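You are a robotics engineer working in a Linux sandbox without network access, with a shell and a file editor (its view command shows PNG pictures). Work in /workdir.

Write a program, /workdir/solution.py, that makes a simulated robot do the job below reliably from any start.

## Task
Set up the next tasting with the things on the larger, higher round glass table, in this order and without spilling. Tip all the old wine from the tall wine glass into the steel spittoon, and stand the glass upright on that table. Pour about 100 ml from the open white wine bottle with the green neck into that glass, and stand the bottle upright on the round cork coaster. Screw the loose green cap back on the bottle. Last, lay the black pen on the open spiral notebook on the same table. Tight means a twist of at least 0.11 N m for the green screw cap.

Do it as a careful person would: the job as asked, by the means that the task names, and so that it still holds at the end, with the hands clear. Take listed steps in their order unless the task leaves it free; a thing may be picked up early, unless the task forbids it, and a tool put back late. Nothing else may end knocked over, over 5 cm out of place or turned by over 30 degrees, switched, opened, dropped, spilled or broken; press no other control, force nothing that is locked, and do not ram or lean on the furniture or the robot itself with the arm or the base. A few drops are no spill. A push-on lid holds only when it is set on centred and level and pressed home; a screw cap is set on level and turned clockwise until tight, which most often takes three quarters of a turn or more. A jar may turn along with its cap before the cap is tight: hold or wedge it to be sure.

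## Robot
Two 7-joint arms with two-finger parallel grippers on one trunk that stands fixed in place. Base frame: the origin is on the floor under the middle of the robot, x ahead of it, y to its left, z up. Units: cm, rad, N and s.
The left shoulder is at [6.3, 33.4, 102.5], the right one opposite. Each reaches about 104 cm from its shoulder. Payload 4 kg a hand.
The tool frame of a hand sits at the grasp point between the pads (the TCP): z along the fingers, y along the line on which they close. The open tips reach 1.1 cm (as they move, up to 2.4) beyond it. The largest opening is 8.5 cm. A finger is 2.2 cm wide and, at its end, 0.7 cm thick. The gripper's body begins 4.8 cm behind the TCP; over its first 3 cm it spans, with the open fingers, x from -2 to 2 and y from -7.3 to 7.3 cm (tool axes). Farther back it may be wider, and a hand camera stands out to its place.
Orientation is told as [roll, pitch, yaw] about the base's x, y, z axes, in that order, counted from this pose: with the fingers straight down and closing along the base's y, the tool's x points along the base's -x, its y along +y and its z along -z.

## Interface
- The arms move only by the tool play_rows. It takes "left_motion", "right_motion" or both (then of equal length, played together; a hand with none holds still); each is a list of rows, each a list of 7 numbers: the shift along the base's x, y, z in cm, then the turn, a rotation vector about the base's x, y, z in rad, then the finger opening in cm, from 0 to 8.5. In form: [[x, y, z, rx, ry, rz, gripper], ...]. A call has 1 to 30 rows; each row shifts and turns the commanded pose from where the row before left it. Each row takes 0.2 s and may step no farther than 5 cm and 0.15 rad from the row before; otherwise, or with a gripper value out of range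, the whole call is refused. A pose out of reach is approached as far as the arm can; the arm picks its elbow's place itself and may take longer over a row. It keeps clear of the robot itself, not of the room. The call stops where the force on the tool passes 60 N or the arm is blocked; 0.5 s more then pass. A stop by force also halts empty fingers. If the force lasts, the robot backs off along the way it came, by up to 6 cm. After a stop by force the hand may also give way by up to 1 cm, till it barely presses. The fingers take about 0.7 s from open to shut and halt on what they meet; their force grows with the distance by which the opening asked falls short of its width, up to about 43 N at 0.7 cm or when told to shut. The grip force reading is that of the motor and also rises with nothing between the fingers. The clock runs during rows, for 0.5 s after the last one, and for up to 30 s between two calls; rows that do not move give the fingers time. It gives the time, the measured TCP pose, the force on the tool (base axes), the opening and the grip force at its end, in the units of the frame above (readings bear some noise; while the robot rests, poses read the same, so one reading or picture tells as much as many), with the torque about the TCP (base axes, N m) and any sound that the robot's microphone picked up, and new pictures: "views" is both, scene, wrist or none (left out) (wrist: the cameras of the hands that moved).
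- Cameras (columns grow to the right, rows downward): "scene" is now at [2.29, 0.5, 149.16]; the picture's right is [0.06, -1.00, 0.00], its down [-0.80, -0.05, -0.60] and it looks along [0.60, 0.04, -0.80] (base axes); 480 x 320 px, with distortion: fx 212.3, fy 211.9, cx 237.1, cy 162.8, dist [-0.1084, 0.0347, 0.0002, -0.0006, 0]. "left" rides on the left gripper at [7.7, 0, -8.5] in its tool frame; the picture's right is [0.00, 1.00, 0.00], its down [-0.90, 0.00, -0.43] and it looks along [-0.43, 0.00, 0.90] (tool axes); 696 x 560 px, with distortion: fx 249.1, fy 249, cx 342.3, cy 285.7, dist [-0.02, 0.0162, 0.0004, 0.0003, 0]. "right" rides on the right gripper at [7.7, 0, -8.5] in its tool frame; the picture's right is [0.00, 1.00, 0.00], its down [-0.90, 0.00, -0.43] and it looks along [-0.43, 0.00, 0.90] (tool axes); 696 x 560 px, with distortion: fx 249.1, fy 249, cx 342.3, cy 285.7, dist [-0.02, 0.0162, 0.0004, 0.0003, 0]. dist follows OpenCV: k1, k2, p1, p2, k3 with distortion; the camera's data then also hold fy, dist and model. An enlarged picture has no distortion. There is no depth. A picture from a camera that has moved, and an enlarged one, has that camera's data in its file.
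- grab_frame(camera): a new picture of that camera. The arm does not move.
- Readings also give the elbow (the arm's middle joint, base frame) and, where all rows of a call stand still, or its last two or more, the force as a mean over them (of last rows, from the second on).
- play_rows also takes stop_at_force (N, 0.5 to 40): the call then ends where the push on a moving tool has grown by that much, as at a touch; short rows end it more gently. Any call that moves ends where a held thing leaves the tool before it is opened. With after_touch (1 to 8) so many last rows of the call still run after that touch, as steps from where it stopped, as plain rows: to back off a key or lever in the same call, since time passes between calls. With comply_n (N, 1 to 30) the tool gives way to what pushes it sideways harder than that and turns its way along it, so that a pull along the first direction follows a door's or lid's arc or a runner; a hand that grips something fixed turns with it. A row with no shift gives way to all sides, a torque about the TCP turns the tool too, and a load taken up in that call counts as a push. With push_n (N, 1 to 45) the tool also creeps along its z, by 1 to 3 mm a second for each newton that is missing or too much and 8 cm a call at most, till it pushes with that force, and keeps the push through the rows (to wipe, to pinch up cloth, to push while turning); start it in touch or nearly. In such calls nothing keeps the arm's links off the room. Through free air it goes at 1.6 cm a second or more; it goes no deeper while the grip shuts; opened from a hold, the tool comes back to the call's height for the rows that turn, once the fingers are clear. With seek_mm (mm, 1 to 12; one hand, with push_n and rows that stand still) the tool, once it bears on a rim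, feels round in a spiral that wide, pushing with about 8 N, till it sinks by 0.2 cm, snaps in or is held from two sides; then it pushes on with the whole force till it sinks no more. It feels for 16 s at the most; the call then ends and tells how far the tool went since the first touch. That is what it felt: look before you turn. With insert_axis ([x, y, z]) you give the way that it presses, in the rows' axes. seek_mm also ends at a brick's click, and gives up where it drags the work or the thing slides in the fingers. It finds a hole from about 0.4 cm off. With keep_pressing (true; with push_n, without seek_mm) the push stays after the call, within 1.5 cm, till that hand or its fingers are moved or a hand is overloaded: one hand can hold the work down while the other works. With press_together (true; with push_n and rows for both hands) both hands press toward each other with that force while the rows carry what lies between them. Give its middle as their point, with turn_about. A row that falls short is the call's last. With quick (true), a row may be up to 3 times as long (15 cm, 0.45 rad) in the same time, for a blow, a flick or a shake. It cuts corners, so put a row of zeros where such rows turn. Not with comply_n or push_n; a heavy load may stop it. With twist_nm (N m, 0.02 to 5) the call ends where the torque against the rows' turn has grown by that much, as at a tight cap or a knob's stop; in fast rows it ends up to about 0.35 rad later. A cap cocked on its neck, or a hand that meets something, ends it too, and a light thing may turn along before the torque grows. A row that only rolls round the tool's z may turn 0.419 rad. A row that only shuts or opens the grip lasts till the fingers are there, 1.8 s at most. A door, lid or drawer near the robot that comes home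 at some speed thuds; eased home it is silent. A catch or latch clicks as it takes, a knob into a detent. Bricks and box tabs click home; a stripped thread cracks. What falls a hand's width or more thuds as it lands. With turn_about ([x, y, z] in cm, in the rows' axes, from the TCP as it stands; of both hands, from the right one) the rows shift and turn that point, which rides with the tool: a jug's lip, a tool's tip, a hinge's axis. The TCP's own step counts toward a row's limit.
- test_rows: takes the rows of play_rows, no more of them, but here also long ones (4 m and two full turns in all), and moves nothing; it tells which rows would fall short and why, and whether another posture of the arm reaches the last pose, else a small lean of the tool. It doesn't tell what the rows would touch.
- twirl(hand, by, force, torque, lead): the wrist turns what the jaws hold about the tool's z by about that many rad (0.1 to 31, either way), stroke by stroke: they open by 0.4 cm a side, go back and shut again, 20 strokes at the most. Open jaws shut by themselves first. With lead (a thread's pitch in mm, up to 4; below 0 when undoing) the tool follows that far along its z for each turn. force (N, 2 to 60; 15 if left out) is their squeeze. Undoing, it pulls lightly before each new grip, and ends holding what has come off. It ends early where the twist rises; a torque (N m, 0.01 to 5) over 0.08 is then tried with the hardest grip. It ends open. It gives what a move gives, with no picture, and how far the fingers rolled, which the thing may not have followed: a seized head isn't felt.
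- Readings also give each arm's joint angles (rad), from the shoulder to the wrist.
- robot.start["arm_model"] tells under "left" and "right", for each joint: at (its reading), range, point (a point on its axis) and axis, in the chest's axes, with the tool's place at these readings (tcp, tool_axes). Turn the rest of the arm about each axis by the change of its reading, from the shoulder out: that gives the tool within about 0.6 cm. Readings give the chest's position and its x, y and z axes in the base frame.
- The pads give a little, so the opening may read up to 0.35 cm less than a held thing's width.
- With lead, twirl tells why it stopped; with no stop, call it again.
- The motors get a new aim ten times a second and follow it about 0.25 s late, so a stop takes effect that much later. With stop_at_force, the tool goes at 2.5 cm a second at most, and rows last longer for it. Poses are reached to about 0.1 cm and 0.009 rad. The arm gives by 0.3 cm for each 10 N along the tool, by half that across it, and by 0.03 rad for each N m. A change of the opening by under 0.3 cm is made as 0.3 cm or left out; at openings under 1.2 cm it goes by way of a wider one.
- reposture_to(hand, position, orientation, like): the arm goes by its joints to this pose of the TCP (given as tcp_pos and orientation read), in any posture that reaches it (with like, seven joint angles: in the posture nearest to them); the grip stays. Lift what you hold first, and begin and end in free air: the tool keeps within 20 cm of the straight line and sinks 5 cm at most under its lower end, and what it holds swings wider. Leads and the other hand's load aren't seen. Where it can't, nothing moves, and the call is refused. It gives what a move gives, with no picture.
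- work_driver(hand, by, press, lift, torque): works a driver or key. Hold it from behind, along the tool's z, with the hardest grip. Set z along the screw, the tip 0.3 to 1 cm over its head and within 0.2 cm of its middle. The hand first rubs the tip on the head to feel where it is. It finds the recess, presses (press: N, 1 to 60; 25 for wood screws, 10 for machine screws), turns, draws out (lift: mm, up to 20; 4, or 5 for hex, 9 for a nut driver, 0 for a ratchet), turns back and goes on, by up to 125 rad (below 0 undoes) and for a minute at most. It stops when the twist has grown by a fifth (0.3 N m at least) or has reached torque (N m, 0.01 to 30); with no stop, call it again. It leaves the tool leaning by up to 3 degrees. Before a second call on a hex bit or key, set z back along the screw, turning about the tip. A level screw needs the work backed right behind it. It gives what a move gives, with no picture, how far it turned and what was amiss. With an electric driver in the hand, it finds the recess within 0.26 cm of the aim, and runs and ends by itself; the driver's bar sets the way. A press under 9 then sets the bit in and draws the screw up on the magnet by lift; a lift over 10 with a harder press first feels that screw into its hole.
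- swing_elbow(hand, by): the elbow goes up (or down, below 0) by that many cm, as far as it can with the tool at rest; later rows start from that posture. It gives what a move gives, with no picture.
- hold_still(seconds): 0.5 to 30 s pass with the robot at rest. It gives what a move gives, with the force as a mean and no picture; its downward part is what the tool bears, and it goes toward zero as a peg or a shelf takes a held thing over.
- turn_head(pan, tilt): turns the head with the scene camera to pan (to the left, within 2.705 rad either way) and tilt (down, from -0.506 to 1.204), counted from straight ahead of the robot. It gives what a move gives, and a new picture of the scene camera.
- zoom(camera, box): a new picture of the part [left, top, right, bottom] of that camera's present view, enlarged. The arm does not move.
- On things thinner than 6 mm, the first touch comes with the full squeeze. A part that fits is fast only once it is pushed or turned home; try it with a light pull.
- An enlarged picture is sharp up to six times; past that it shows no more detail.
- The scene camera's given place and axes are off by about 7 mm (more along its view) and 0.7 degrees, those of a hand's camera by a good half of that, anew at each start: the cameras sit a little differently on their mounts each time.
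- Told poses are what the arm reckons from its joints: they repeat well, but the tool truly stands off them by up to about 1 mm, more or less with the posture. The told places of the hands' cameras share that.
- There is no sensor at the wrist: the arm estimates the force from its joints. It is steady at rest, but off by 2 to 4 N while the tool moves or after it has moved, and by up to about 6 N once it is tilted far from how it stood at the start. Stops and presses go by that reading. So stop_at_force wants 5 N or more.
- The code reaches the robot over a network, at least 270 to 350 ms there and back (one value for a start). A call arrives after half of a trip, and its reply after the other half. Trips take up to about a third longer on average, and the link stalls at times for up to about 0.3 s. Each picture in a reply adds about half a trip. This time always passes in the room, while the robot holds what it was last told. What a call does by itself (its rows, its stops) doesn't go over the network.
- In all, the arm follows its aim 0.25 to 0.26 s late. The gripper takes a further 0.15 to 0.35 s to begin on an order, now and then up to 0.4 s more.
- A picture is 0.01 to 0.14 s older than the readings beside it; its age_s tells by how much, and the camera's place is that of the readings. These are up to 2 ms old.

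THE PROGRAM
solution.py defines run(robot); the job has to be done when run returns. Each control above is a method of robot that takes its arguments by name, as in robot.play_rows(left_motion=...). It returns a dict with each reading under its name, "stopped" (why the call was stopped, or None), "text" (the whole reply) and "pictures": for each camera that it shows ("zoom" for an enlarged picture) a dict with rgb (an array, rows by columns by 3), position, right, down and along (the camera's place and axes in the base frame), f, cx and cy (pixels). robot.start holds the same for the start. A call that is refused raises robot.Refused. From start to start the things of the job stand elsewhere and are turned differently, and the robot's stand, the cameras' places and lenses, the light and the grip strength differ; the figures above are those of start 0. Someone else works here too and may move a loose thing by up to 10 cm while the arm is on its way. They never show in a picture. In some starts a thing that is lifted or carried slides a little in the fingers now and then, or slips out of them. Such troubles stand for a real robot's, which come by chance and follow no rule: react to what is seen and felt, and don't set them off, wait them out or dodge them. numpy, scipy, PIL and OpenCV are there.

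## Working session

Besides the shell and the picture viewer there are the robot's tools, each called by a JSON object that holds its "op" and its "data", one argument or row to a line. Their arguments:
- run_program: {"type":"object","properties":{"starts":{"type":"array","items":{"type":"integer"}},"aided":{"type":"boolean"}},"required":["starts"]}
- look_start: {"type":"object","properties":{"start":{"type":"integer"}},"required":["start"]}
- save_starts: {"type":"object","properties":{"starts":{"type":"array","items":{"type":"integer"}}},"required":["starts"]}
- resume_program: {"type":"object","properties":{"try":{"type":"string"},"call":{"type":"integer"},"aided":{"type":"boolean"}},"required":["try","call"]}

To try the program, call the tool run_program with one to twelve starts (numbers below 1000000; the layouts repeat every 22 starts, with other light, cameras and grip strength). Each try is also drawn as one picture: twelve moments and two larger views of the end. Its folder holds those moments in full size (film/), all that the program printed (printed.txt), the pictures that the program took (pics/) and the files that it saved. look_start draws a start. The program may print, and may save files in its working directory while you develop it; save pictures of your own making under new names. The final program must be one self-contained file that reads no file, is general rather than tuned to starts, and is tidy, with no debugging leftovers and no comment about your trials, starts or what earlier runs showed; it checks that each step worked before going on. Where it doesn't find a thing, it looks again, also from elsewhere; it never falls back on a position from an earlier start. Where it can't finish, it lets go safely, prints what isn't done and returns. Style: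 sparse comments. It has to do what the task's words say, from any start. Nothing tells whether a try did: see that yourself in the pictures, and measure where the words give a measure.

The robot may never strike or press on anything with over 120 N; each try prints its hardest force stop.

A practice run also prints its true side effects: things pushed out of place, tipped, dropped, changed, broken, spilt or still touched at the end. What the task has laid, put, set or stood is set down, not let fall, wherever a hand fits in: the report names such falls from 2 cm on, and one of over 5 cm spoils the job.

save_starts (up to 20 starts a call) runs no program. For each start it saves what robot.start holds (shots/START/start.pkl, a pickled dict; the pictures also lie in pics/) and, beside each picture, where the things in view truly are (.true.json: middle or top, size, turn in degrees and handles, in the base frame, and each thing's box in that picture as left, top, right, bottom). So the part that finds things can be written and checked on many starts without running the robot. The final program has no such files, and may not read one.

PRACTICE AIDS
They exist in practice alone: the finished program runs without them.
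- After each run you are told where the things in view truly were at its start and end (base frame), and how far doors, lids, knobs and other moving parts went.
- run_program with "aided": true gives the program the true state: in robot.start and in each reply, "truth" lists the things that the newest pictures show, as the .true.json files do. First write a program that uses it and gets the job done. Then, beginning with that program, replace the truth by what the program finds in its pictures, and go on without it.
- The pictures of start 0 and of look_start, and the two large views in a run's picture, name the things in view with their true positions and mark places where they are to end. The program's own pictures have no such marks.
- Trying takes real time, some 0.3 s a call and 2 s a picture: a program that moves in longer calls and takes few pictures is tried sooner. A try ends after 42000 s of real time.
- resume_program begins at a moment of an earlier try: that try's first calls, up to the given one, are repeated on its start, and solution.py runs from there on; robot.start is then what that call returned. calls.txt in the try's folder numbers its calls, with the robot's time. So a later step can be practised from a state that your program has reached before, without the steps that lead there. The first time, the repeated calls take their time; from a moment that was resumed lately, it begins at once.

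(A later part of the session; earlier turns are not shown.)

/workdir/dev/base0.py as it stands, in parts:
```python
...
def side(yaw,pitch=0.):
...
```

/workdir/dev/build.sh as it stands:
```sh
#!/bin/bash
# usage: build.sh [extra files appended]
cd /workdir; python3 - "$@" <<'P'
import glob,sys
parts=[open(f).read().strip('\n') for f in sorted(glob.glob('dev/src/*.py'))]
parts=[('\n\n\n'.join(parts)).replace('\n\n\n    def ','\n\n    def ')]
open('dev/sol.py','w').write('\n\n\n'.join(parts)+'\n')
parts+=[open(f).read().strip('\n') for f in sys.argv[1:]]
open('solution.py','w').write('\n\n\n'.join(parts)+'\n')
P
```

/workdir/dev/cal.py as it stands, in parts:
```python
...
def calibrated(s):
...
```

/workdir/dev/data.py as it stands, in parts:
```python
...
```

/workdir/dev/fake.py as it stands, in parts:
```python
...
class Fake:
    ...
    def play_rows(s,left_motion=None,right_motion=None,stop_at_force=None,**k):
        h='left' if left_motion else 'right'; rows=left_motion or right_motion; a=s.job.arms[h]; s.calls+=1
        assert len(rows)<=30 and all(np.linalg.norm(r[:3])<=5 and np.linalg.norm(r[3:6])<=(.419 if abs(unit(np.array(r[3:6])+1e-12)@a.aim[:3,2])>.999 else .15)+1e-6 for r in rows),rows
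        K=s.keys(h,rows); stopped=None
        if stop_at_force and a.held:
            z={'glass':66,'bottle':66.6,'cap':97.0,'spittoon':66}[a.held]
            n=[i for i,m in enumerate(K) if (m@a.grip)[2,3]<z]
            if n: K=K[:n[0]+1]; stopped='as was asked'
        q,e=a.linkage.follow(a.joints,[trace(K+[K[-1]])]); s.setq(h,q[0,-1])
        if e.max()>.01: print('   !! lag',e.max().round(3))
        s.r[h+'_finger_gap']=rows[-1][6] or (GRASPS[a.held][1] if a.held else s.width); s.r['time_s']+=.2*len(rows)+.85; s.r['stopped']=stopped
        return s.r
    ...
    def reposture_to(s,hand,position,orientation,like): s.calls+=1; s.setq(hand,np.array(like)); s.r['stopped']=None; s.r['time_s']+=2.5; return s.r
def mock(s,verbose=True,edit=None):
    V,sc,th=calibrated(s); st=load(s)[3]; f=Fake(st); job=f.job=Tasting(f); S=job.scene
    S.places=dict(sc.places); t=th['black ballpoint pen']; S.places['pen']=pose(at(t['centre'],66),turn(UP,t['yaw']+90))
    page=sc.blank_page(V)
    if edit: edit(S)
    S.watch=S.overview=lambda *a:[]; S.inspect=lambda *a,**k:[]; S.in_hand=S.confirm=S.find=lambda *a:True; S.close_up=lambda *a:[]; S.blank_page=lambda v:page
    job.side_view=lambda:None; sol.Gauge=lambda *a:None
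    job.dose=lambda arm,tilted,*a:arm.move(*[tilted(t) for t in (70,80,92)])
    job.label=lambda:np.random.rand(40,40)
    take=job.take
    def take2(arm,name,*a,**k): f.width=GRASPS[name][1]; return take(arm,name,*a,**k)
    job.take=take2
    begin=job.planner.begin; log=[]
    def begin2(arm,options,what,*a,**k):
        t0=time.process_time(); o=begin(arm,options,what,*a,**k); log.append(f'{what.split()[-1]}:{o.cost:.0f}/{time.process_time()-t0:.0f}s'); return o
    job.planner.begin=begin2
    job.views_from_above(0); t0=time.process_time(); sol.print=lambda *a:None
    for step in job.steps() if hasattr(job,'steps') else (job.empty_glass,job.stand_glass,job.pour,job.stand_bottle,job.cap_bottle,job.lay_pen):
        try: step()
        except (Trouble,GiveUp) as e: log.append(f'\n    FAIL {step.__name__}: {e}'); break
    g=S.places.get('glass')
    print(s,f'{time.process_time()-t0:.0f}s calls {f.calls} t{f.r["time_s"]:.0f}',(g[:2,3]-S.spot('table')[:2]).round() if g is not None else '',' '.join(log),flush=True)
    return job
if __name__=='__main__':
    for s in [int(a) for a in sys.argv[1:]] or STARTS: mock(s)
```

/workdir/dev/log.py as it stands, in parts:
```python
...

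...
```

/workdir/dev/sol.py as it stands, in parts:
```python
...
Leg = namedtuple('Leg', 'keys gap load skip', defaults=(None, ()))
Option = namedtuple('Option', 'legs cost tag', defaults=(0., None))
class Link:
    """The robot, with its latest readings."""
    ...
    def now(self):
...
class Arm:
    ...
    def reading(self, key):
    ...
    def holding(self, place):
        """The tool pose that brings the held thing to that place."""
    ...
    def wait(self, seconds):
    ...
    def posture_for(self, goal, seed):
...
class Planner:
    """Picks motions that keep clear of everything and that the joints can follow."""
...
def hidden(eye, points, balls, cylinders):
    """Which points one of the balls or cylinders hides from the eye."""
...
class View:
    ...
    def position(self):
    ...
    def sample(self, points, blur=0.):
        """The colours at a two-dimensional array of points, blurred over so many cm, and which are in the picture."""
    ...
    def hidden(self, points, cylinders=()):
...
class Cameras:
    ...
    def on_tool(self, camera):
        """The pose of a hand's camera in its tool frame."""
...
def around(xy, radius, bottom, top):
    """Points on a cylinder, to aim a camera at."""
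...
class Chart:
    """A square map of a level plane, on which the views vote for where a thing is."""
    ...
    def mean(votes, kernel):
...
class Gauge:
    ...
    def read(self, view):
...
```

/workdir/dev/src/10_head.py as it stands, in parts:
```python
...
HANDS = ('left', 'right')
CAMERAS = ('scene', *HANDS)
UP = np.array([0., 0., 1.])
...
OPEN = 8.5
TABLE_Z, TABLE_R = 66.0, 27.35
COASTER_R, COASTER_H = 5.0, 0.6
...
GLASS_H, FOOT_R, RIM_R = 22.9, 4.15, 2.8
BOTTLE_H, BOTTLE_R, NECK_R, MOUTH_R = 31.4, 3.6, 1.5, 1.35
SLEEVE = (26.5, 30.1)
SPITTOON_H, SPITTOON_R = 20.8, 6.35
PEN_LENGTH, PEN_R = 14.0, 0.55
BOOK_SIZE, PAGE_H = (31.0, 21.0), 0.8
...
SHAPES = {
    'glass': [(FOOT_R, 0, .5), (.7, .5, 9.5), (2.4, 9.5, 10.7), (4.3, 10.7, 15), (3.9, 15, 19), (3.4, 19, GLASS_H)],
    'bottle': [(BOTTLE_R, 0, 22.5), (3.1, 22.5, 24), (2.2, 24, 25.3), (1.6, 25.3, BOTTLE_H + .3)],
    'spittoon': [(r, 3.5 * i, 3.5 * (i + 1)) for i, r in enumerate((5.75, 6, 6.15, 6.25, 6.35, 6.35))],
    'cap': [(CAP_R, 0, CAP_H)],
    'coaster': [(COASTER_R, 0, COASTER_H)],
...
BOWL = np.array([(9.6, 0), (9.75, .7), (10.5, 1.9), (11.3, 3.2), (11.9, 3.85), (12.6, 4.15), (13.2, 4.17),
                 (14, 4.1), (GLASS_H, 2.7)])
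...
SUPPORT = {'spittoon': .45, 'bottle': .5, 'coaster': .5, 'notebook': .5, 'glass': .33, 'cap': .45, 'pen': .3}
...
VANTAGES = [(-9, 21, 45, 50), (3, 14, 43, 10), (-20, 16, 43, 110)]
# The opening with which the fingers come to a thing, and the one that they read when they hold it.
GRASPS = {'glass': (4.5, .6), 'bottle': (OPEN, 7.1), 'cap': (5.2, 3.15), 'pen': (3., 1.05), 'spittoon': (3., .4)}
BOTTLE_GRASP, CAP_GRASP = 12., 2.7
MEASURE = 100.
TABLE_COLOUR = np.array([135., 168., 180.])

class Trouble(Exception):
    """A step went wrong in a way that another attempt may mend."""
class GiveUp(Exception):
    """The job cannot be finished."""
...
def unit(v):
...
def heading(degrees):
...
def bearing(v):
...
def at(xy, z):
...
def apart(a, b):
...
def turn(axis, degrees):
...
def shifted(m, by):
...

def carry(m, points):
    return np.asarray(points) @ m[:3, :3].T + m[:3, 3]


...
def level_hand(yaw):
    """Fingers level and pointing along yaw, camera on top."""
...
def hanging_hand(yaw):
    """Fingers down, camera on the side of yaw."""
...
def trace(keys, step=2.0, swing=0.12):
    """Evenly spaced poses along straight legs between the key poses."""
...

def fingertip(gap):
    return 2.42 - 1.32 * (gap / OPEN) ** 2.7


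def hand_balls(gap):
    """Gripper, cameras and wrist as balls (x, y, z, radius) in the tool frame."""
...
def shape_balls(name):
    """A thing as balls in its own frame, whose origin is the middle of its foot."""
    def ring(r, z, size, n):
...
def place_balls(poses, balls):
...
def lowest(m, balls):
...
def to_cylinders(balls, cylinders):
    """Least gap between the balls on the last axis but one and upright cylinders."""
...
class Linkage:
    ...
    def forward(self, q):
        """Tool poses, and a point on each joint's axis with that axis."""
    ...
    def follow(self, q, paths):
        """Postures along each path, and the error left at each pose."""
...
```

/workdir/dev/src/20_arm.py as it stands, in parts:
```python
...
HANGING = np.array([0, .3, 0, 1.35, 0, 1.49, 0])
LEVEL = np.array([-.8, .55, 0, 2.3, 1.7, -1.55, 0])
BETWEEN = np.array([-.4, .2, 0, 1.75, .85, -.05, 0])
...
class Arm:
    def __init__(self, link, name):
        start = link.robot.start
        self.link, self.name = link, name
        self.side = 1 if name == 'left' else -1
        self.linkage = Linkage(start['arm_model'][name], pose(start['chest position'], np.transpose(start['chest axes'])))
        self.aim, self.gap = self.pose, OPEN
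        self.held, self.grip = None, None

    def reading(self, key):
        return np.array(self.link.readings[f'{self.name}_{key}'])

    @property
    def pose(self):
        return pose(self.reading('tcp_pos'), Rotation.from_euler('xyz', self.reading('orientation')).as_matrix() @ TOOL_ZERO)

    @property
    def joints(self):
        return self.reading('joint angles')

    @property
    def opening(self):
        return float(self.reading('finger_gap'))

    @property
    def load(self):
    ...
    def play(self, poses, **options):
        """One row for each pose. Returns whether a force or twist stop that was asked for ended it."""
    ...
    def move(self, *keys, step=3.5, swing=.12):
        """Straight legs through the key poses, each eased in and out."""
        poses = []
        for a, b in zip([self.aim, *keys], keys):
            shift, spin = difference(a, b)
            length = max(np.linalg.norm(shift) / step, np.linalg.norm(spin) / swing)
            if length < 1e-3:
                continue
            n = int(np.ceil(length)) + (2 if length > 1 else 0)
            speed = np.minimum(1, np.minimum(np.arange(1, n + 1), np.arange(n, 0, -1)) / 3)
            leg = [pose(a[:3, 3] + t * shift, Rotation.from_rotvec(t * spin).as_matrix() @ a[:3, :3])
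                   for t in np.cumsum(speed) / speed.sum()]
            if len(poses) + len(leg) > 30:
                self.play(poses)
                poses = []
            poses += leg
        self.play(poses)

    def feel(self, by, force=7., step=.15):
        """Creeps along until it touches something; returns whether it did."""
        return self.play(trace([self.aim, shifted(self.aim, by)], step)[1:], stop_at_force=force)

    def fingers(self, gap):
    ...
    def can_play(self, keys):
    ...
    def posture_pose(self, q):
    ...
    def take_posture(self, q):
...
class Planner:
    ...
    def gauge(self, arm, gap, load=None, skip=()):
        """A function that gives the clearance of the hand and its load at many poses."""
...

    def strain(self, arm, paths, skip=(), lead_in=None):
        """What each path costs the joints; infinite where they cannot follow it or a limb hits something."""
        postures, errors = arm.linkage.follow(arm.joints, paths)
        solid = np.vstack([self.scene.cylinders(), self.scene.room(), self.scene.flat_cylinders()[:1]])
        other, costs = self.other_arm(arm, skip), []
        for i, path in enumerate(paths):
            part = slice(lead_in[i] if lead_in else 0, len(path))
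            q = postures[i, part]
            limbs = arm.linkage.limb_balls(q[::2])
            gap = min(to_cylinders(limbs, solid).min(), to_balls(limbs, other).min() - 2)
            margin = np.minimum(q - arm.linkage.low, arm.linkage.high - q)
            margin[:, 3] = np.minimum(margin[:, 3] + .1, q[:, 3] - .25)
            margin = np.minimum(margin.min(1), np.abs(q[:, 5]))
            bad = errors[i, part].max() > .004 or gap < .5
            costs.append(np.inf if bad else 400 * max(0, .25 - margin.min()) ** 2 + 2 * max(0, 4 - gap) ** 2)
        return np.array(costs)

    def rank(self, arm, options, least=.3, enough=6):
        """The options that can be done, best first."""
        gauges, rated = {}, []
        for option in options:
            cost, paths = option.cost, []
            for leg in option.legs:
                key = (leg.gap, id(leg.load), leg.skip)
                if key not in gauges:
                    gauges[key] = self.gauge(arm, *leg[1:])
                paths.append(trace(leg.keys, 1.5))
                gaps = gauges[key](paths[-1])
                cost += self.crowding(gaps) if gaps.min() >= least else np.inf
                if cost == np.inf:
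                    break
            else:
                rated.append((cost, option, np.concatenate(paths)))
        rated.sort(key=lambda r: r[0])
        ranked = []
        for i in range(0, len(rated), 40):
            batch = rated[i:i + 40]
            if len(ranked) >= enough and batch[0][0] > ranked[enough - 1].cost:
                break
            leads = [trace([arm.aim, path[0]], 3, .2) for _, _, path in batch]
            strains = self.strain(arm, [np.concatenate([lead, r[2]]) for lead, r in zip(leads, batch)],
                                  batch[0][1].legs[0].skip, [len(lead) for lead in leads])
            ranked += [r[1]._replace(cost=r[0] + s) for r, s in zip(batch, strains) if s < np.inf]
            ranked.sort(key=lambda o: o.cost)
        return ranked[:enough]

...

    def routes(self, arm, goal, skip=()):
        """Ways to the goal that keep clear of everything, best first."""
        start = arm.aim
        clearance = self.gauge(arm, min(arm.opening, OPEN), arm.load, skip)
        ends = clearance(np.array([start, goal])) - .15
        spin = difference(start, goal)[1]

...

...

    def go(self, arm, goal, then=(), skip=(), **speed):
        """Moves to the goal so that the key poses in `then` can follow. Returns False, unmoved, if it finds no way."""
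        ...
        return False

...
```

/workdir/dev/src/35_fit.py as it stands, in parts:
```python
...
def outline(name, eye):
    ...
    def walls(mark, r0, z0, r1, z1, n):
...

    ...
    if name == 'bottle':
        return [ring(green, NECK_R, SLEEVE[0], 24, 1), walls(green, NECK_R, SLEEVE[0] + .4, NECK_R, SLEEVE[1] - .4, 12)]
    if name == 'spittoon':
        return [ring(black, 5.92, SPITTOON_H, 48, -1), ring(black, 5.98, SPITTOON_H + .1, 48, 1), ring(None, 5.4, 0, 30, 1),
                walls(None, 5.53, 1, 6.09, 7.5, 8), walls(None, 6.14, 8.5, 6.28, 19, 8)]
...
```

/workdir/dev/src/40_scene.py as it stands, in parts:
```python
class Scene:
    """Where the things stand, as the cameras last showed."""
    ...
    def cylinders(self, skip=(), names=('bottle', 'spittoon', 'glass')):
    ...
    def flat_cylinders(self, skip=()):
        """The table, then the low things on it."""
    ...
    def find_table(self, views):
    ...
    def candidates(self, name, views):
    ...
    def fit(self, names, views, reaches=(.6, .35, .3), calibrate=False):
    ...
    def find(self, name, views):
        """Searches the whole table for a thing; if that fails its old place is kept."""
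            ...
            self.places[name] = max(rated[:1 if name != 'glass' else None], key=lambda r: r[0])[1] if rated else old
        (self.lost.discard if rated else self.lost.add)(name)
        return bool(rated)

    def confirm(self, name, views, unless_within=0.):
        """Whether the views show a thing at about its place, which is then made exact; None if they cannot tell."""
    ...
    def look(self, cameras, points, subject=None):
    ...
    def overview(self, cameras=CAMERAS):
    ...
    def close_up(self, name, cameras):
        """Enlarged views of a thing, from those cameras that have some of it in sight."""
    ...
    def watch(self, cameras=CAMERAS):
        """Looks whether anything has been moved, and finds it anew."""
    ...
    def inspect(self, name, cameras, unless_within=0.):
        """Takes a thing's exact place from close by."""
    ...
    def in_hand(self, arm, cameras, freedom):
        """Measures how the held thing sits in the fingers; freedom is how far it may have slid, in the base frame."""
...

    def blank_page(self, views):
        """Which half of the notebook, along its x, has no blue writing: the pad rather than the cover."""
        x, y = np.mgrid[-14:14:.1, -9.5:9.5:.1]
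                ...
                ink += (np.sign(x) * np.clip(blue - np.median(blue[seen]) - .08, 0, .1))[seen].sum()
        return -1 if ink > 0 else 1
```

```bash
cd /workdir/dev; cp -r src src_old1; python3 - <<'E'
p='src/20_arm.py'; s=open(p).read()

s=s.replace("""        self.held, self.grip = None, None
""","""        self.held, self.grip, self.width = None, None, 0.
""")
s=s.replace("""    @property
    def load(self):""","""    @property
    def span(self):
        return self.width if self.held else self.gap

    @property
    def load(self):""")
s=s.replace('''    def feel(self, by, force=7., step=.15):
        """Creeps along until it touches something; returns whether it did."""
        return self.play(trace([self.aim, shifted(self.aim, by)], step)[1:], stop_at_force=force)
''','''    def feel(self, depths, force):
        """Creeps down through the depths until it touches something; returns whether it did."""
        return self.play([shifted(self.aim, -depth * UP) for depth in depths], stop_at_force=force)
''')
s=s.replace("""    def strain(self, arm, paths, skip=(), lead_in=None):
        \"\"\"What each path costs the joints; infinite where they cannot follow it or a limb hits something.\"\"\"
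        postures, errors = arm.linkage.follow(arm.joints, paths)
""","""    def strain(self, arm, paths, skip=(), lead_in=None, seed=None):
        \"\"\"What each path costs the joints; infinite where they cannot follow it or a limb hits something.\"\"\"
        postures, errors = arm.linkage.follow(arm.joints if seed is None else seed, paths)
""")
s=s.replace("""    def rank(self, arm, options, least=.3, enough=6):
        \"\"\"The options that can be done, best first.\"\"\"
        gauges, rated = {}, []
""","""    def rank(self, arm, options, enough=6, seed=None):
        \"\"\"The options that can be done, coming from the present posture or from the seed; best first.\"\"\"
        gauges, rated, start = {}, [], arm.aim if seed is None else arm.posture_pose(seed)
""")
s=s.replace("if gaps.min() >= least else np.inf","if gaps.min() >= .25 else np.inf")
s=s.replace("leads = [trace([arm.aim, path[0]], 3, .2)","leads = [trace([start, path[0]], 3, .2)")
s=s.replace("[len(lead) for lead in leads])","[len(lead) for lead in leads], seed)")
s=s.replace("clearance = self.gauge(arm, min(arm.opening, OPEN), arm.load, skip)","clearance = self.gauge(arm, arm.span, arm.load)")
s=s.replace("def routes(self, arm, goal, skip=()):","def routes(self, arm, goal):")
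i=s.index("    def go(self, arm, goal")
s=s[:i]+'''    def go(self, arm, goal, then=()):
        """Moves to the goal so that the key poses in `then` can follow. Returns False, unmoved, if it finds no way."""
        for ways in self.routes(arm, goal):
            strains = self.strain(arm, [trace([arm.aim, *keys, *then]) for keys in ways])
            for i in np.argsort(strains + .3 * np.arange(len(ways)))[:2]:
                if strains[i] < np.inf and arm.can_play([*ways[i], *then]):
                    arm.move(*ways[i])
                    return True
        return False

    def begin(self, arm, options, what, rest=None):
        """Moves to the beginning of the best option, if need be by way of the rest posture, and returns that option."""
        for option in self.rank(arm, options):
            keys = [key for leg in option.legs for key in leg.keys]
            if self.go(arm, keys[0], keys[1:]):
                return option
        if rest is None:
            raise Trouble(f'there is no clear way to {what}')
        self.park(arm, rest)
        return self.begin(arm, options, what)

    def glide(self, arm, *postures):
        """Takes the tool the way that it goes when the joints turn evenly. Returns False, unmoved, if that is not clear."""
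        line = np.vstack([np.linspace(a, b, 300) for a, b in zip([arm.joints, *postures], postures)])
        poses = arm.linkage.forward(line)[0]
        turns = Rotation.from_matrix(poses[1:, :3, :3] @ poses[:-1, :3, :3].transpose(0, 2, 1)).magnitude()
        length = np.cumsum(np.maximum(np.linalg.norm(np.diff(poses[:, :3, 3], axis=0), axis=1) / 3.8, turns / .12))
        path = poses[1:][np.searchsorted(length, eased(length[-1]) * length[-1] - 1e-9)]
        gaps = self.gauge(arm, arm.span, arm.load)(path)
        if (gaps < np.minimum(3, gaps[0] - .1)).any() or self.strain(arm, [path])[0] == np.inf:
            return False
        arm.play(path)
        return True

    def retreat(self, arm, rest):
        """Glides to a rest posture, after rising first if things are in the way."""
        own = LEVEL if arm.joints[5] < 0 else HANGING
        way = [rest] if (own[5] < 0) == (rest[5] < 0) else [own, BETWEEN, rest]
        here, there = arm.aim, arm.posture_pose(own)
        stops = [pose(at(p[:2, 3], there[2, 3] + 4), here[:3, :3]) for p in (here, there)] + [there]
        if not (self.glide(arm, *way) or any(self.go(arm, stop) and self.glide(arm, *way) for stop in stops)):
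            raise Trouble(f'there is no clear way back for the {arm.name} hand')

    def park(self, arm, rest):
        """Takes the arm, elbow and all, to a rest posture."""
        if np.abs(arm.joints - rest).max() > .2:
            self.retreat(arm, rest)
        if np.abs(arm.joints - rest).max() > .2:
            arm.take_posture(rest)

    def level(self, arm):
        """Makes the hand ready to take things from the side."""
        if arm.aim[2, 2] < -.35 or arm.joints[5] > 0:
            self.park(arm, LEVEL)
'''
s=s.replace("""            n = int(np.ceil(length)) + (2 if length > 1 else 0)
            speed = np.minimum(1, np.minimum(np.arange(1, n + 1), np.arange(n, 0, -1)) / 3)
            leg = [pose(a[:3, 3] + t * shift, Rotation.from_rotvec(t * spin).as_matrix() @ a[:3, :3])
                   for t in np.cumsum(speed) / speed.sum()]
""","""            leg = [pose(a[:3, 3] + t * shift, Rotation.from_rotvec(t * spin).as_matrix() @ a[:3, :3]) for t in eased(length)]
""")
open(p,'w').write(s)

p='src/10_head.py'; s=open(p).read()
s=s.replace('''def fingertip(gap):''','''def eased(steps):
    """Shares of a way that is so many full steps long, with shorter steps at both ends."""
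    n = max(1, int(np.ceil(steps)) + (2 if steps > 1 else 0))
    speed = np.minimum(3, np.minimum(np.arange(1, n + 1), np.arange(n, 0, -1)))
    return np.cumsum(speed) / speed.sum()


def fingertip(gap):''')
s=s.replace("SPITTOON_H, SPITTOON_R = 20.8, 6.35","SPITTOON_H, SPITTOON_R, SPITTOON_FOOT_R = 20.8, 6.15, 5.4")
s=s.replace("""GRASPS = {'glass': (4.5, .6), 'bottle': (OPEN, 7.1), 'cap': (5.2, 3.15), 'pen': (3., 1.05), 'spittoon': (3., .4)}""",
"""GRASPS = {'glass': (4.5, .6), 'bottle': (OPEN, 7.1), 'cap': (5.2, 3.15), 'pen': (2.6, 1.05), 'spittoon': (3., .4)}""")
open(p,'w').write(s)

p='src/35_fit.py'; s=open(p).read()
s=s.replace("""        return [ring(green, NECK_R, SLEEVE[0], 24, 1), walls(green, NECK_R, SLEEVE[0] + .4, NECK_R, SLEEVE[1] - .4, 12)]""",
"""        return [ring(green, NECK_R, SLEEVE[0], 24, 1), walls(green, NECK_R, SLEEVE[0] + .4, NECK_R, SLEEVE[1] - .4, 12),
                walls(None, BOTTLE_R, 2, BOTTLE_R, 19, 10)]""")
s=s.replace("ring(None, 5.4, 0, 30, 1)","ring(None, SPITTOON_FOOT_R, 0, 30, 1)")
open(p,'w').write(s)

p='src/40_scene.py'; s=open(p).read()
s=s.replace("""        (self.lost.discard if rated else self.lost.add)(name)
""","""        if rated and name == 'notebook' and self.ink(views) > 0:
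            self.places[name] = self.places[name] @ pose((0, 0, 0), turn(UP, 180))
        (self.lost.discard if rated else self.lost.add)(name)
""")
s=s.replace('''    def blank_page(self, views):
        """Which half of the notebook, along its x, has no blue writing: the pad rather than the cover."""''','''    def ink(self, views):
        """How much more blue writing the notebook has on its +x half. The pad is blank, the inside of the cover is not."""''')
s=s.replace("        return -1 if ink > 0 else 1\n","        return ink\n")
open(p,'w').write(s)
E
cat t6.py
```

```text
from data import *
import time,types
NAMES={'coaster':'coaster','bottle':'white wine bottle','glass':'wine glass','spittoon':'steel spittoon','pen':'black ballpoint pen','notebook':'open spiral notebook'}
def err(sc,n,th):
    T=np.array(th['high glass table']['top'])
    if n=='table': return sc.spot(n)[:2]-T[:2]
    if n=='cap': return sc.spot(n)[:2]-T[:2]-[-1,11.5]
    if NAMES[n] not in th: return np.array([np.nan]*2)
    t=th[NAMES[n]]; c=np.array(t['centre'][:2])
    if n=='spittoon': return carry(sc.places[n],10.4*UP)[:2]-c
    if n=='notebook':
        l=carry(np.linalg.inv(sc.places[n]),at(c,66)); return np.array([abs(l[0])-7.5,l[1]])
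    return sc.spot(n)[:2]-c
if __name__=='__main__':
  for s in STARTS:
    V,M,th,st=load(s); sc=Scene(types.SimpleNamespace(mounts=M)); t0=time.process_time()
    W=[View(st['pictures'][c],c,M[c],V[0].blockers) for c in ('scene','left','right')]
    sc.find_table(W)
    o=f'{s} T{err(sc,"table",th).round(1)}'
    for v in V: sc.expose(v)
    for n in ('spittoon','bottle','coaster'):
        sc.places[n]=sc.candidates(n,V)[0]; o+=f' {n[:3]}{np.linalg.norm(err(sc,n,th)):.1f}'
    sc.fit(['table','spittoon','bottle','coaster'],V,(2,1.5,1,.6,.4,.3),True)
    o+=' |'
    for n in ('notebook','glass','cap','pen'):
        res=[]
        for c in sc.candidates(n,V):
            sc.places[n]=c; e=np.linalg.norm(err(sc,n,th)); sup=sc.settle(n,V); res.append((sup,e,sc.places[n]))
        sc.places[n]=res[0][2]
        o+=f' {n[:3]}{res[0][1]:.1f} '+','.join(f'{r[0][0]*100:.0f}' for r in res)
    sc.fit(['table','spittoon','bottle','coaster','glass','cap'],V,(.35,.3),True)
    print(o,'|',' '.join(f'{n[:3]}{np.linalg.norm(err(sc,n,th)):.2f}' for n in sc.places),f'{time.process_time()-t0:.1f}s')
```

```bash
cd /workdir/dev; cat > src/50_steps.py <<'E'
# ---------------------------------------------------------------- handling

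class Handler:
    """Looking round, taking things and putting them down."""

    def __init__(self, robot):
        self.link = Link(robot)
        self.arms = {name: Arm(self.link, name) for name in HANDS}
        self.left, self.right = self.arms.values()
        self.cameras = Cameras(self.link, self.arms)
        self.scene = Scene(self.cameras)
        self.planner = Planner(self.arms, self.scene)

    def holder(self, name):
        return next((arm for arm in self.arms.values() if arm.held == name), None)

    def views_from_above(self, vantage):
        """Takes the free hands to a vantage point over the table, and looks."""
        ahead, aside, height, yaw = VANTAGES[vantage]
        for arm in self.arms.values():
            goal = pose(self.scene.spot('table') + (ahead, aside * arm.side, height), hanging_hand(yaw * arm.side))
            posture = None if arm.held else arm.posture_for(goal, HANGING)
            if posture is not None and not (arm.joints[5] > 0 and self.planner.glide(arm, posture)):
                self.planner.retreat(arm, HANGING)
                self.planner.glide(arm, posture)
        return self.scene.overview()

    def survey(self):
        """Finds the table and the things on it, and with them how the cameras really sit."""
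        scene, landmarks = self.scene, ['spittoon', 'bottle', 'coaster']
        scene.find_table(list(self.cameras.wide.values()))
        views = scene.overview()
        for vantage in range(len(VANTAGES)):
            views += self.views_from_above(vantage)
            for name in landmarks:
                scene.places[name] = scene.candidates(name, views)[0]
            scene.fit(['table', *landmarks], views, (2, 1.5, 1, .6, .4, .3), calibrate=True)
            missing = [name for name in SUPPORT if not scene.find(name, views)]
            scene.fit([name for name in ('table', *SHAPES) if name not in missing], views, (.35, .3), calibrate=True)
            if not set(missing) - {'pen'}:
                return
            views = views[-3:]
        raise Trouble(f'the {missing[0]} cannot be found')

    def locate(self, name):
        """Looks whether anything has been moved; if this thing is not seen, looks for it from one place after another."""
        self.scene.watch()
        views = []
        for vantage in range(len(VANTAGES)):
            if name in self.scene.lost:
                views += self.views_from_above(vantage)
                self.scene.find(name, views)
        if name in self.scene.lost:
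            raise Trouble(f'the {name} cannot be found')

    def take(self, arm, name, options, rest):
        """Each option has a leg from a place to look from to the grasp, and one that lifts."""
        scene, (arm.gap, width) = self.scene, GRASPS[name]
        reach, lift = self.planner.begin(arm, options, f'the {name}', rest).legs
        planned = scene.places[name]
        scene.inspect(name, [arm.name])
        mend = scene.places[name] @ np.linalg.inv(planned)
        arm.move(*(mend @ key for key in reach.keys), step=1.5)
        arm.width = arm.fingers(0)
        if abs(arm.width - width) > min(.4, .75 * width):
            arm.fingers(GRASPS[name][0])
            arm.move(mend @ reach.keys[0], step=1.5)
            scene.lost.add(name)
            raise Trouble(f'the fingers missed the {name}')
        arm.held, arm.grip = name, np.linalg.inv(arm.pose) @ scene.places.pop(name)
        if name != 'spittoon':
            arm.grip[1, 3] -= carry(arm.grip, UP * np.linalg.inv(arm.grip)[2, 3])[1]
        arm.move(*(mend @ key for key in lift.keys[1:]), step=1)
        self.check_grip(arm)

    def check_grip(self, arm):
        name = arm.held
        if name and arm.opening < arm.width - min(.4, arm.width / 2):
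            self.let_go(arm, TABLE_Z)
            self.scene.lost.add(name)
            raise Trouble(f'the {name} slipped out of the fingers')

    def lower(self, arm, surface):
        """Lowers the held thing until the surface bears it."""
        touched = np.inf
        for _ in range(5):
            near = max(0, (arm.aim @ arm.grip)[2, 3] - surface - .8)
            if not arm.feel([*np.arange(.3, near, .3), *(near + np.arange(.15, 2.2, .15))], 7):
                break
            above = (arm.pose @ arm.grip)[2, 3] - surface
            if above < .35 or touched - above < .3:
                return
            touched = above
        arm.move(shifted(arm.aim, 3 * UP), step=1)
        raise Trouble(f'the {arm.held} met nothing to stand on')

    def let_go(self, arm, surface):
        """Opens the fingers and draws them off."""
        name, place = arm.held, arm.pose @ arm.grip
        arm.fingers(GRASPS[name][0])
        arm.held = None
        self.scene.places[name] = pose(at(place[:2, 3], surface), turn(UP, bearing(place[:3, 0])))
        arm.move(arm.aim @ pose((0, 0, -BACK_OFF)), step=2.5)

    def take_from_side(self, arm, name, height, pitches):
        self.planner.level(arm)
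        place, (gap, width), options = self.scene.places[name], GRASPS[name], []
        nearest = min(self.scene.cylinders([name]), key=lambda c: apart(c, place[:2, 3]) - c[2])
        lift = 1.5 * UP + .6 * unit(at(place[:2, 3] - nearest[:2], 0))
        for yaw, pitch in product(range(-120, 121, 8), pitches):
            grasp = pose(place[:3, 3] + height * UP, level_hand(yaw) @ turn((0, -1, 0), pitch))
            options.append(Option([Leg([grasp @ pose((0, 0, -BACK_OFF)), grasp], gap, None, (name,)),
                                   Leg([grasp, shifted(grasp, lift)], width, None, (name,))]))
        self.take(arm, name, options, LEVEL)

    def bring(self, arm, spots, surface, skip=(), turns=range(-176, 181, 8)):
        """Carries the held thing to just above the best of the spots, each given with its cost."""
        name, load, options = arm.held, arm.load, []
        yaw = bearing((arm.aim @ arm.grip)[:3, 0])
        for (cost, spot), by in product(spots, turns):
            down = arm.holding(pose(at(spot, surface), turn(UP, yaw + by)))
            if down[0, 2] > -.6:
                legs = [Leg([shifted(down, 2.5 * UP), down], arm.width, load, ('table', *skip)),
                        Leg([down, down @ pose((0, 0, -BACK_OFF))], GRASPS[name][0], None, skip)]
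                options.append(Option(legs, cost + abs(by) / 30))
        self.planner.begin(arm, options, f'a place for the {name}')
        self.check_grip(arm)

    def stand(self, arm, spots, **how):
        self.bring(arm, spots, TABLE_Z, **how)
        self.lower(arm, TABLE_Z)
        self.let_go(arm, TABLE_Z)

    def room_at(self, spots, foot, belly):
        """The gaps that a thing with these radii would keep at the spots: to flat things, and to tall ones."""
        spots = np.pad(spots, ((0, 0), (0, 1)))[:, None]
        return (to_cylinders(spots + (0, 0, .5, foot), self.scene.flat_cylinders()[1:]),
                to_cylinders(spots + (0, 0, 14, belly), self.scene.cylinders()))

    def free_spots(self, foot, belly, cost):
        """The cheapest free spots on the table, each with its cost."""
        chart = Chart(self.scene.spot('table'), TABLE_R, TABLE_Z, .7)
        spots = chart.points[chart.radius < TABLE_R - foot - 1]
        low, tall = self.room_at(spots, foot, belly)
        costs, found = cost(spots) + np.maximum(0, 3 - tall) ** 2, []
        for i in np.argsort(costs):
            if len(found) < 8 and low[i] > .4 and tall[i] > 1 and all(apart(spots[i], other) > 1.5 for _, other in found):
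                found.append((costs[i], spots[i]))
        return found

    def put_down(self):
        """Stands whatever the hands hold on the nearest free spot."""
        for arm in self.arms.values():
            if arm.held:
                radius = PEN_LENGTH / 2 if arm.held == 'pen' else max(r for r, _, _ in SHAPES[arm.held])
                self.stand(arm, self.free_spots(radius + .5, radius + 1.5, lambda s: np.linalg.norm(s - arm.aim[:3, 3], axis=1)))
E
cat > src/60_job.py <<'E'
# ---------------------------------------------------------------- the job

def tipped(lip, towards, degrees, height, radius, yaw):
    """The place of a vessel, turned by yaw and tipped towards a bearing, whose rim has its lowest point at lip."""
    tilt = turn(heading(towards + 90), degrees)
    return pose(lip - tilt @ (radius * heading(towards) + height * UP), tilt @ turn(UP, yaw))


def tipping_legs(grip, places, gap, load, skip):
    """From upright through the places; the first swing is about the hand."""
    keys = [place @ np.linalg.inv(grip) for place in places]
    upright = Rotation.align_vectors([UP], [places[0][:3, 2]])[0].as_matrix()
    return [Leg([pose(keys[0][:3, 3], upright @ keys[0][:3, :3]), *keys], gap, load, skip)]


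def bottle_over(glass, towards, tilt, yaw):
    over = 1.3 + 3.3 * max(0, np.tan(np.radians(90 - tilt)))
    return tipped(glass + .4 * heading(towards) + (GLASS_H + over) * UP, towards, tilt, BOTTLE_H, MOUTH_R, yaw)


class Gauge:
    """Reads the wine in the glass from a resting camera, by how far up the bowl's looks have changed."""

    def __init__(self, view, foot, volume):
        self.heights, across = np.arange(BOWL[0, 0], 15, .04), np.arange(-5, 5, .08)
        self.radii = np.interp(self.heights, *BOWL.T)
        self.volumes = np.cumsum(np.pi * self.radii ** 2 * .04)
        self.distance, self.eye = apart(view.position, foot), view.position[2] - foot[2]
        self.points = foot + self.heights[:, None, None] * UP + across[:, None] * heading(bearing(foot - view.position) + 90)
        self.bowl = (abs(across) < .85 * self.radii[:, None]) & (self.volumes >= volume)[:, None]
        self.beside = abs(across) > self.radii[:, None] + .4
        self.volume, self.before = volume, self.patch(view)

    def patch(self, view):
        return np.log(view.sample(self.points, .05)[0] + 25)

    def read(self, view):
        change = self.patch(view) - self.before
        change = np.linalg.norm(change - np.median(change[self.beside], 0), axis=-1)
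        top = np.cumsum((np.clip(change / .08 - 1.2, -1, 1) * self.bowl).sum(1)).argmax()
        far_edge = self.eye - (self.eye - self.heights[top]) * (1 + .85 * self.radii[top] / self.distance)
        return max(self.volume, float(np.interp(far_edge, self.heights, self.volumes)))


class Tasting(Handler):
    """The steps of the job. Each may be begun again after a Trouble."""

    def __init__(self, robot):
        super().__init__(robot)
        self.poured, self.spittoon_home = 0., None

    def move_spittoon(self, cost):
        """Lifts the spittoon by its rim and stands it on the free spot that costs least."""
        arm, scene = self.right, self.scene
        if not arm.held:
            self.locate('spittoon')
            place, (gap, width), options = scene.places['spittoon'], GRASPS['spittoon'], []
            for side, way in product(range(0, 360, 15), (-90, 90)):
                grasp = place @ pose(SPITTOON_R * heading(side) + (SPITTOON_H - 1) * UP, hanging_hand(side + way))
                options.append(Option([Leg([grasp @ pose((0, 0, -BACK_OFF)), grasp], gap, None, ('spittoon',)),
                                       Leg([grasp, shifted(grasp, 2.2 * UP)], width, None, ('spittoon',))]))
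            if self.spittoon_home is None:
                self.spittoon_home = place[:3, 3]
            self.take(arm, 'spittoon', options, HANGING)
        self.stand(arm, self.free_spots(SPITTOON_FOOT_R, SPITTOON_R + .2, cost), turns=[0])
        scene.inspect('spittoon', [arm.name, 'scene'])

    def from_home(self, spots):
        return np.linalg.norm((spots - self.spittoon_home)[..., :2], axis=-1)

    def clear_coaster(self):
        while self.right.held == 'spittoon' or apart(self.scene.spot('coaster'), self.scene.spot('spittoon')) < 10.5:
            self.move_spittoon(lambda spots: 5 * self.from_home(spots))

    def return_spittoon(self):
        if self.right.held or self.spittoon_home is not None and self.from_home(self.scene.spot('spittoon')) > 4:
            self.move_spittoon(lambda spots: 5 * self.from_home(spots))
            if self.from_home(self.scene.spot('spittoon')) > 4.6:
                raise Trouble('the spittoon is not back in its place')

    def empty_glass(self):
        arm, scene = self.right, self.scene
        if not arm.held:
            self.locate('glass')
            self.planner.level(self.left)
            self.take_from_side(arm, 'glass', GLASS_GRASP, (0, 9))
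        self.locate('spittoon')
        mouth, load, options = carry(scene.places['spittoon'], SPITTOON_H * UP), arm.load, []
        for towards, skew in product(range(0, 360, 15), (-90, -65, -40, 40, 65, 90)):
            yaw = towards + skew - bearing(np.linalg.inv(arm.grip)[:3, 2])
            places = [tipped(mouth - 1.2 * heading(towards) + (2 + max(0, 4.7 * np.tan(np.radians(98 - tilt)))) * UP,
                             towards, tilt, GLASS_H, RIM_R, yaw) for tilt in (65, 80, 96, 112, 130)]
            options.append(Option(tipping_legs(arm.grip, places, arm.width, load, ()), (90 - abs(skew)) / 8))
        keys = self.planner.begin(arm, options, 'the spittoon').legs[0].keys
        self.check_grip(arm)
        scene.inspect('spittoon', CAMERAS)
        keys = [shifted(key, carry(scene.places['spittoon'], SPITTOON_H * UP) - mouth) for key in keys]
        try:
            arm.move(*keys[:2], swing=.08)
            arm.play(trace(keys[1:], 1, .035)[1:])
            arm.wait(2.5)
        finally:
            arm.play(trace([arm.aim, *[key for key in keys if key[2, 0] >= arm.aim[2, 0] - .01][::-1]], 2, .1)[1:])
        self.check_grip(arm)

    def pouring_options(self, glass, grip, skip):
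        load, options = place_balls(grip, shape_balls('bottle')), []
        for towards, skew in product(range(-180, 1, 12), (30, 50, 70, 90, 105)):
            yaw = towards + skew - bearing(np.linalg.inv(grip)[:3, 2])
            places = [bottle_over(glass, towards, tilt, yaw) for tilt in (55, FIRST_TILT, 82, LAST_TILT)]
            options.append(Option(tipping_legs(grip, places, GRASPS['bottle'][1], load, skip), abs(90 - skew) / 8, (towards, yaw)))
        return options

    def glass_spots(self):
        """Free spots on the near right side where the bottle can get at the glass, each with a cost."""
        scene = self.scene
        spots = np.array([scene.spot('table') + r * heading(a) for r in (15, 17, 19, 21.5) for a in range(190, 280, 6)])
        low, tall = self.room_at(spots, FOOT_R, 4.3)
        costs = np.maximum(0, 4 - low) ** 2 + np.maximum(0, 7 - tall) ** 2
        costs += np.maximum(0, 17 - np.linalg.norm(spots - scene.spot('coaster'), axis=1)) ** 2 / 2
        grip, found = np.linalg.inv(pose(BOTTLE_GRASP * UP, level_hand(0))), []
        for i in np.argsort(costs):
            if low[i] > .8 and tall[i] > 1.5 and all(apart(spots[i], other) > 2.9 for _, other in found):
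                pours = self.planner.rank(self.left, self.pouring_options(spots[i], grip, ('arm', 'bottle')), 2, LEVEL)
                found.append((costs[i] + (pours[-1].cost if len(pours) == 2 else np.inf), spots[i]))
            if sum(cost < np.inf for cost, _ in found) == 4:
                break
        return [(cost, spot) for cost, spot in found if cost < np.inf]

    def stand_glass(self):
        if self.right.held:
            self.scene.watch()
            self.stand(self.right, self.glass_spots())
        else:
            self.locate('glass')
        self.scene.inspect('glass', CAMERAS)

    def take_bottle(self):
        if not self.left.held:
            self.locate('bottle')
            self.take_from_side(self.left, 'bottle', BOTTLE_GRASP, (0,))

    def watch_glass(self, towards):
        """Brings the right hand's camera beside the glass, so high that the pouring arm stays out of its background."""
        arm, scene, options = self.right, self.scene, []
        glass, camera = scene.spot('glass'), self.cameras.on_tool('right')[:3, 3]
        self.planner.level(arm)
        for side, roll, pitch, distance in product(range(-170, -19, 10), (-90, 90), (0, 12), (22, 26)):
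            axes = level_hand(side + 180) @ turn((0, -1, 0), pitch) @ turn(UP, roll)
            eye = glass + distance * heading(side) + 15 * UP
            if not hidden(eye, glass[None] + 12 * UP, np.zeros((0, 4)), scene.cylinders(['glass']) + (0, 0, 3, 0, 0))[0]:
                cost = max(0, 45 - abs(side - towards)) + max(0, abs(side - towards) - 90) + pitch / 6 + distance / 2
                options.append(Option([Leg([pose(eye - axes @ camera, axes)], arm.gap)], cost))
        self.planner.begin(arm, options, 'a view of the glass', LEVEL)

    def side_view(self):
        return self.scene.look(['right'], around(self.scene.spot('glass'), 5, TABLE_Z + 8, TABLE_Z + GLASS_H + 6), 'bottle')[0]

    def pour(self):
        arm, scene = self.left, self.scene
        if self.poured > MEASURE - SHORTFALL:
            return
        self.take_bottle()
        self.locate('glass')
        best = self.planner.rank(arm, self.pouring_options(scene.spot('glass'), arm.grip, ('arm',)), 1)
        if not best:
            raise Trouble('there is no clear way to pour')
        self.watch_glass(best[0].tag[0])
        option = self.planner.begin(arm, self.pouring_options(scene.spot('glass'), arm.grip, ()), 'the glass')
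        (upright, first), (towards, yaw) = option.legs[0].keys[:2], option.tag

        def tilted(degrees):
            return arm.holding(bottle_over(scene.spot('glass'), towards, degrees, yaw))
        try:
            arm.move(trace([upright, first])[-4], swing=.08)
            self.check_grip(arm)
            scene.inspect('glass', ['right', 'scene'])
            if not scene.in_hand(arm, ['right', 'scene'], (1.5, 1.5, 1.5, .05, .05, .05)):
                raise Trouble('the bottle cannot be seen in the hand')
            arm.play(trace([arm.aim, *[tilted(t) for t in (55, 64, FIRST_TILT)]], 1.2, .04)[1:])
            self.dose(arm, tilted)
        finally:
            tilt = np.degrees(np.arccos((arm.aim @ arm.grip)[2, 2]))
            arm.play(trace([arm.aim, *[tilted(t) for t in (FIRST_TILT, 64, 55) if t < tilt], upright], 2, .09)[1:])

    def dose(self, arm, tilted):
        """Tips the bottle little by little until the glass holds the measure."""
        glass, tilt, flow = self.scene.spot('glass'), FIRST_TILT, 0.
        gauge = Gauge(self.side_view(), glass, self.poured)
        while tilt < LAST_TILT:
            if flow < (7 if self.poured < 60 else 4):
                tilt += 1.3 if self.poured == gauge.volume else .7
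            then = self.link.now()
            arm.play([tilted(tilt)])
            view = self.side_view()
            volume = gauge.read(view)
            print(f'tilt {tilt:.1f} t {self.link.now():.1f} v {volume:.1f}')
            if volume < gauge.volume + 1.5:
                gauge = Gauge(view, glass, gauge.volume)
                self.poured, flow = gauge.volume, 0.
                continue
            self.poured, flow = volume, max(.1, (volume - self.poured) / (self.link.now() - then))
            seconds = (MEASURE - volume) / flow - POUR_LAG
            if seconds < 1.5:
                arm.play([tilted(tilt)] * max(0, round(seconds / .2)) + [tilted(tilt - 3), tilted(tilt - 6)])
                arm.wait(1)
                self.poured = gauge.read(self.side_view())
                print(f'settled {self.poured:.1f}')
                if self.poured > MEASURE - SHORTFALL:
                    return
                arm.play([tilted(tilt - 3)])
        raise GiveUp('the bottle is empty')

    def stand_bottle(self):
        arm, scene, surface = self.left, self.scene, TABLE_Z + COASTER_H
        self.take_bottle()
        self.locate('coaster')
        coaster = scene.spot('coaster')
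        spots = [(0, coaster)] + [(25 * r, coaster + r * heading(a)) for r in (.5, 1) for a in range(0, 360, 60)]
        try:
            self.bring(arm, spots, surface, ('coaster',))
        except Trouble:
            self.planner.retreat(self.right, LEVEL)
            raise
        if scene.confirm('coaster', scene.close_up('coaster', ['right', 'scene'])) is False:
            scene.lost.add('coaster')
            raise Trouble('the coaster is not where it was')
        if apart(scene.spot('coaster'), coaster) > .3:
            arm.move(shifted(arm.aim, scene.spot('coaster') - coaster))
        self.lower(arm, surface)
        self.let_go(arm, surface)
        scene.inspect('bottle', CAMERAS)
        if apart(scene.spot('bottle'), scene.spot('coaster')) > COASTER_R - BOTTLE_R:
            raise Trouble('the bottle does not stand on the coaster')
E
cat > src/70_finish.py <<'E'
    def cap_bottle(self):
        arm, scene = self.left, self.scene
        if not arm.held:
            self.locate('cap')
            (gap, width), options = GRASPS['cap'], []
            for yaw in range(0, 360, 10):
                grasp = pose(scene.spot('cap') + CAP_GRASP * UP, hanging_hand(yaw))
                options.append(Option([Leg([shifted(grasp, 6 * UP), shifted(grasp, 2 * UP), grasp], gap, None, ('cap',)),
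                                       Leg([grasp, shifted(grasp, 3 * UP)], width, None, ('cap',))]))
            self.take(arm, 'cap', options, HANGING)
        if 'bottle' in scene.lost:
            self.locate('bottle')
        mouth, load, options = scene.spot('bottle') + BOTTLE_H * UP, arm.load, []
        for yaw in range(0, 360, 15):
            over = arm.holding(pose(mouth + 2 * UP, turn(UP, yaw)))
            options.append(Option([Leg([rolled(over, a) for a in (0, 130, 260)], arm.width, load)]))
        self.planner.begin(arm, options, 'the neck of the bottle', HANGING)
        self.check_grip(arm)
        if not scene.in_hand(arm, ['left'], (.5, .5, .1, 0, 0, 0)):
            raise Trouble('the cap cannot be seen in the fingers')
        scene.inspect('bottle', ['left'])
        mouth = scene.spot('bottle') + BOTTLE_H * UP
        arm.move(shifted(arm.aim, mouth + .4 * UP - (arm.aim @ arm.grip)[:3, 3]), step=.8)

        def depth():
            return mouth[2] - (arm.pose @ arm.grip)[2, 3]
        arm.feel(np.arange(.1, 2.2, .1), 10)
        print('cap depth', depth(), arm.reading('contact_force'))
        if depth() < .7:
            arm.play([arm.aim] * 5, push_n=10, seek_mm=4)
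            print('cap depth', depth(), arm.reading('contact_force'))
        if depth() < .7:
            arm.move(shifted(arm.aim, 3 * UP), step=1)
            raise Trouble('the cap did not go onto the neck')
        try:
            self.screw(arm, depth)
        finally:
            arm.move(shifted(arm.aim, .4 * UP))
            arm.fingers(GRASPS['cap'][0])
            arm.held = None
            arm.move(shifted(arm.aim, 6 * UP), step=2.5)
        self.planner.retreat(arm, HANGING)

    def label(self):
        """What the cameras see of the bottle's label: a brightness for each point, NaN where it is hidden."""
        foot, seen = self.scene.spot('bottle'), []
        for view in self.scene.look(['scene', 'right'], around(foot, BOTTLE_R, foot[2] + 2, foot[2] + 18)):
            facing = heading(bearing(view.position - foot) + np.arange(-55, 56, 3))
            points = foot + BOTTLE_R * facing + np.arange(3, 18, .2)[:, None, None] * UP
            colours, inside = view.sample(points, .15)
            inside &= ~view.hidden(points, self.scene.cylinders(['bottle']))
            seen.append(np.where(inside, np.log(colours + 25).mean(-1), np.nan))
        return np.concatenate(seen)

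    def screw(self, arm, depth):
        """Turns the cap while pressing on it. Pressed so, the bottle only turns along at twice the twist that is wanted."""
        before = self.label()
        for stroke in range(12):
            if self.link.readings[f"{arm.name} joints allow a turn about the tool's z of"][0] < 1.7:
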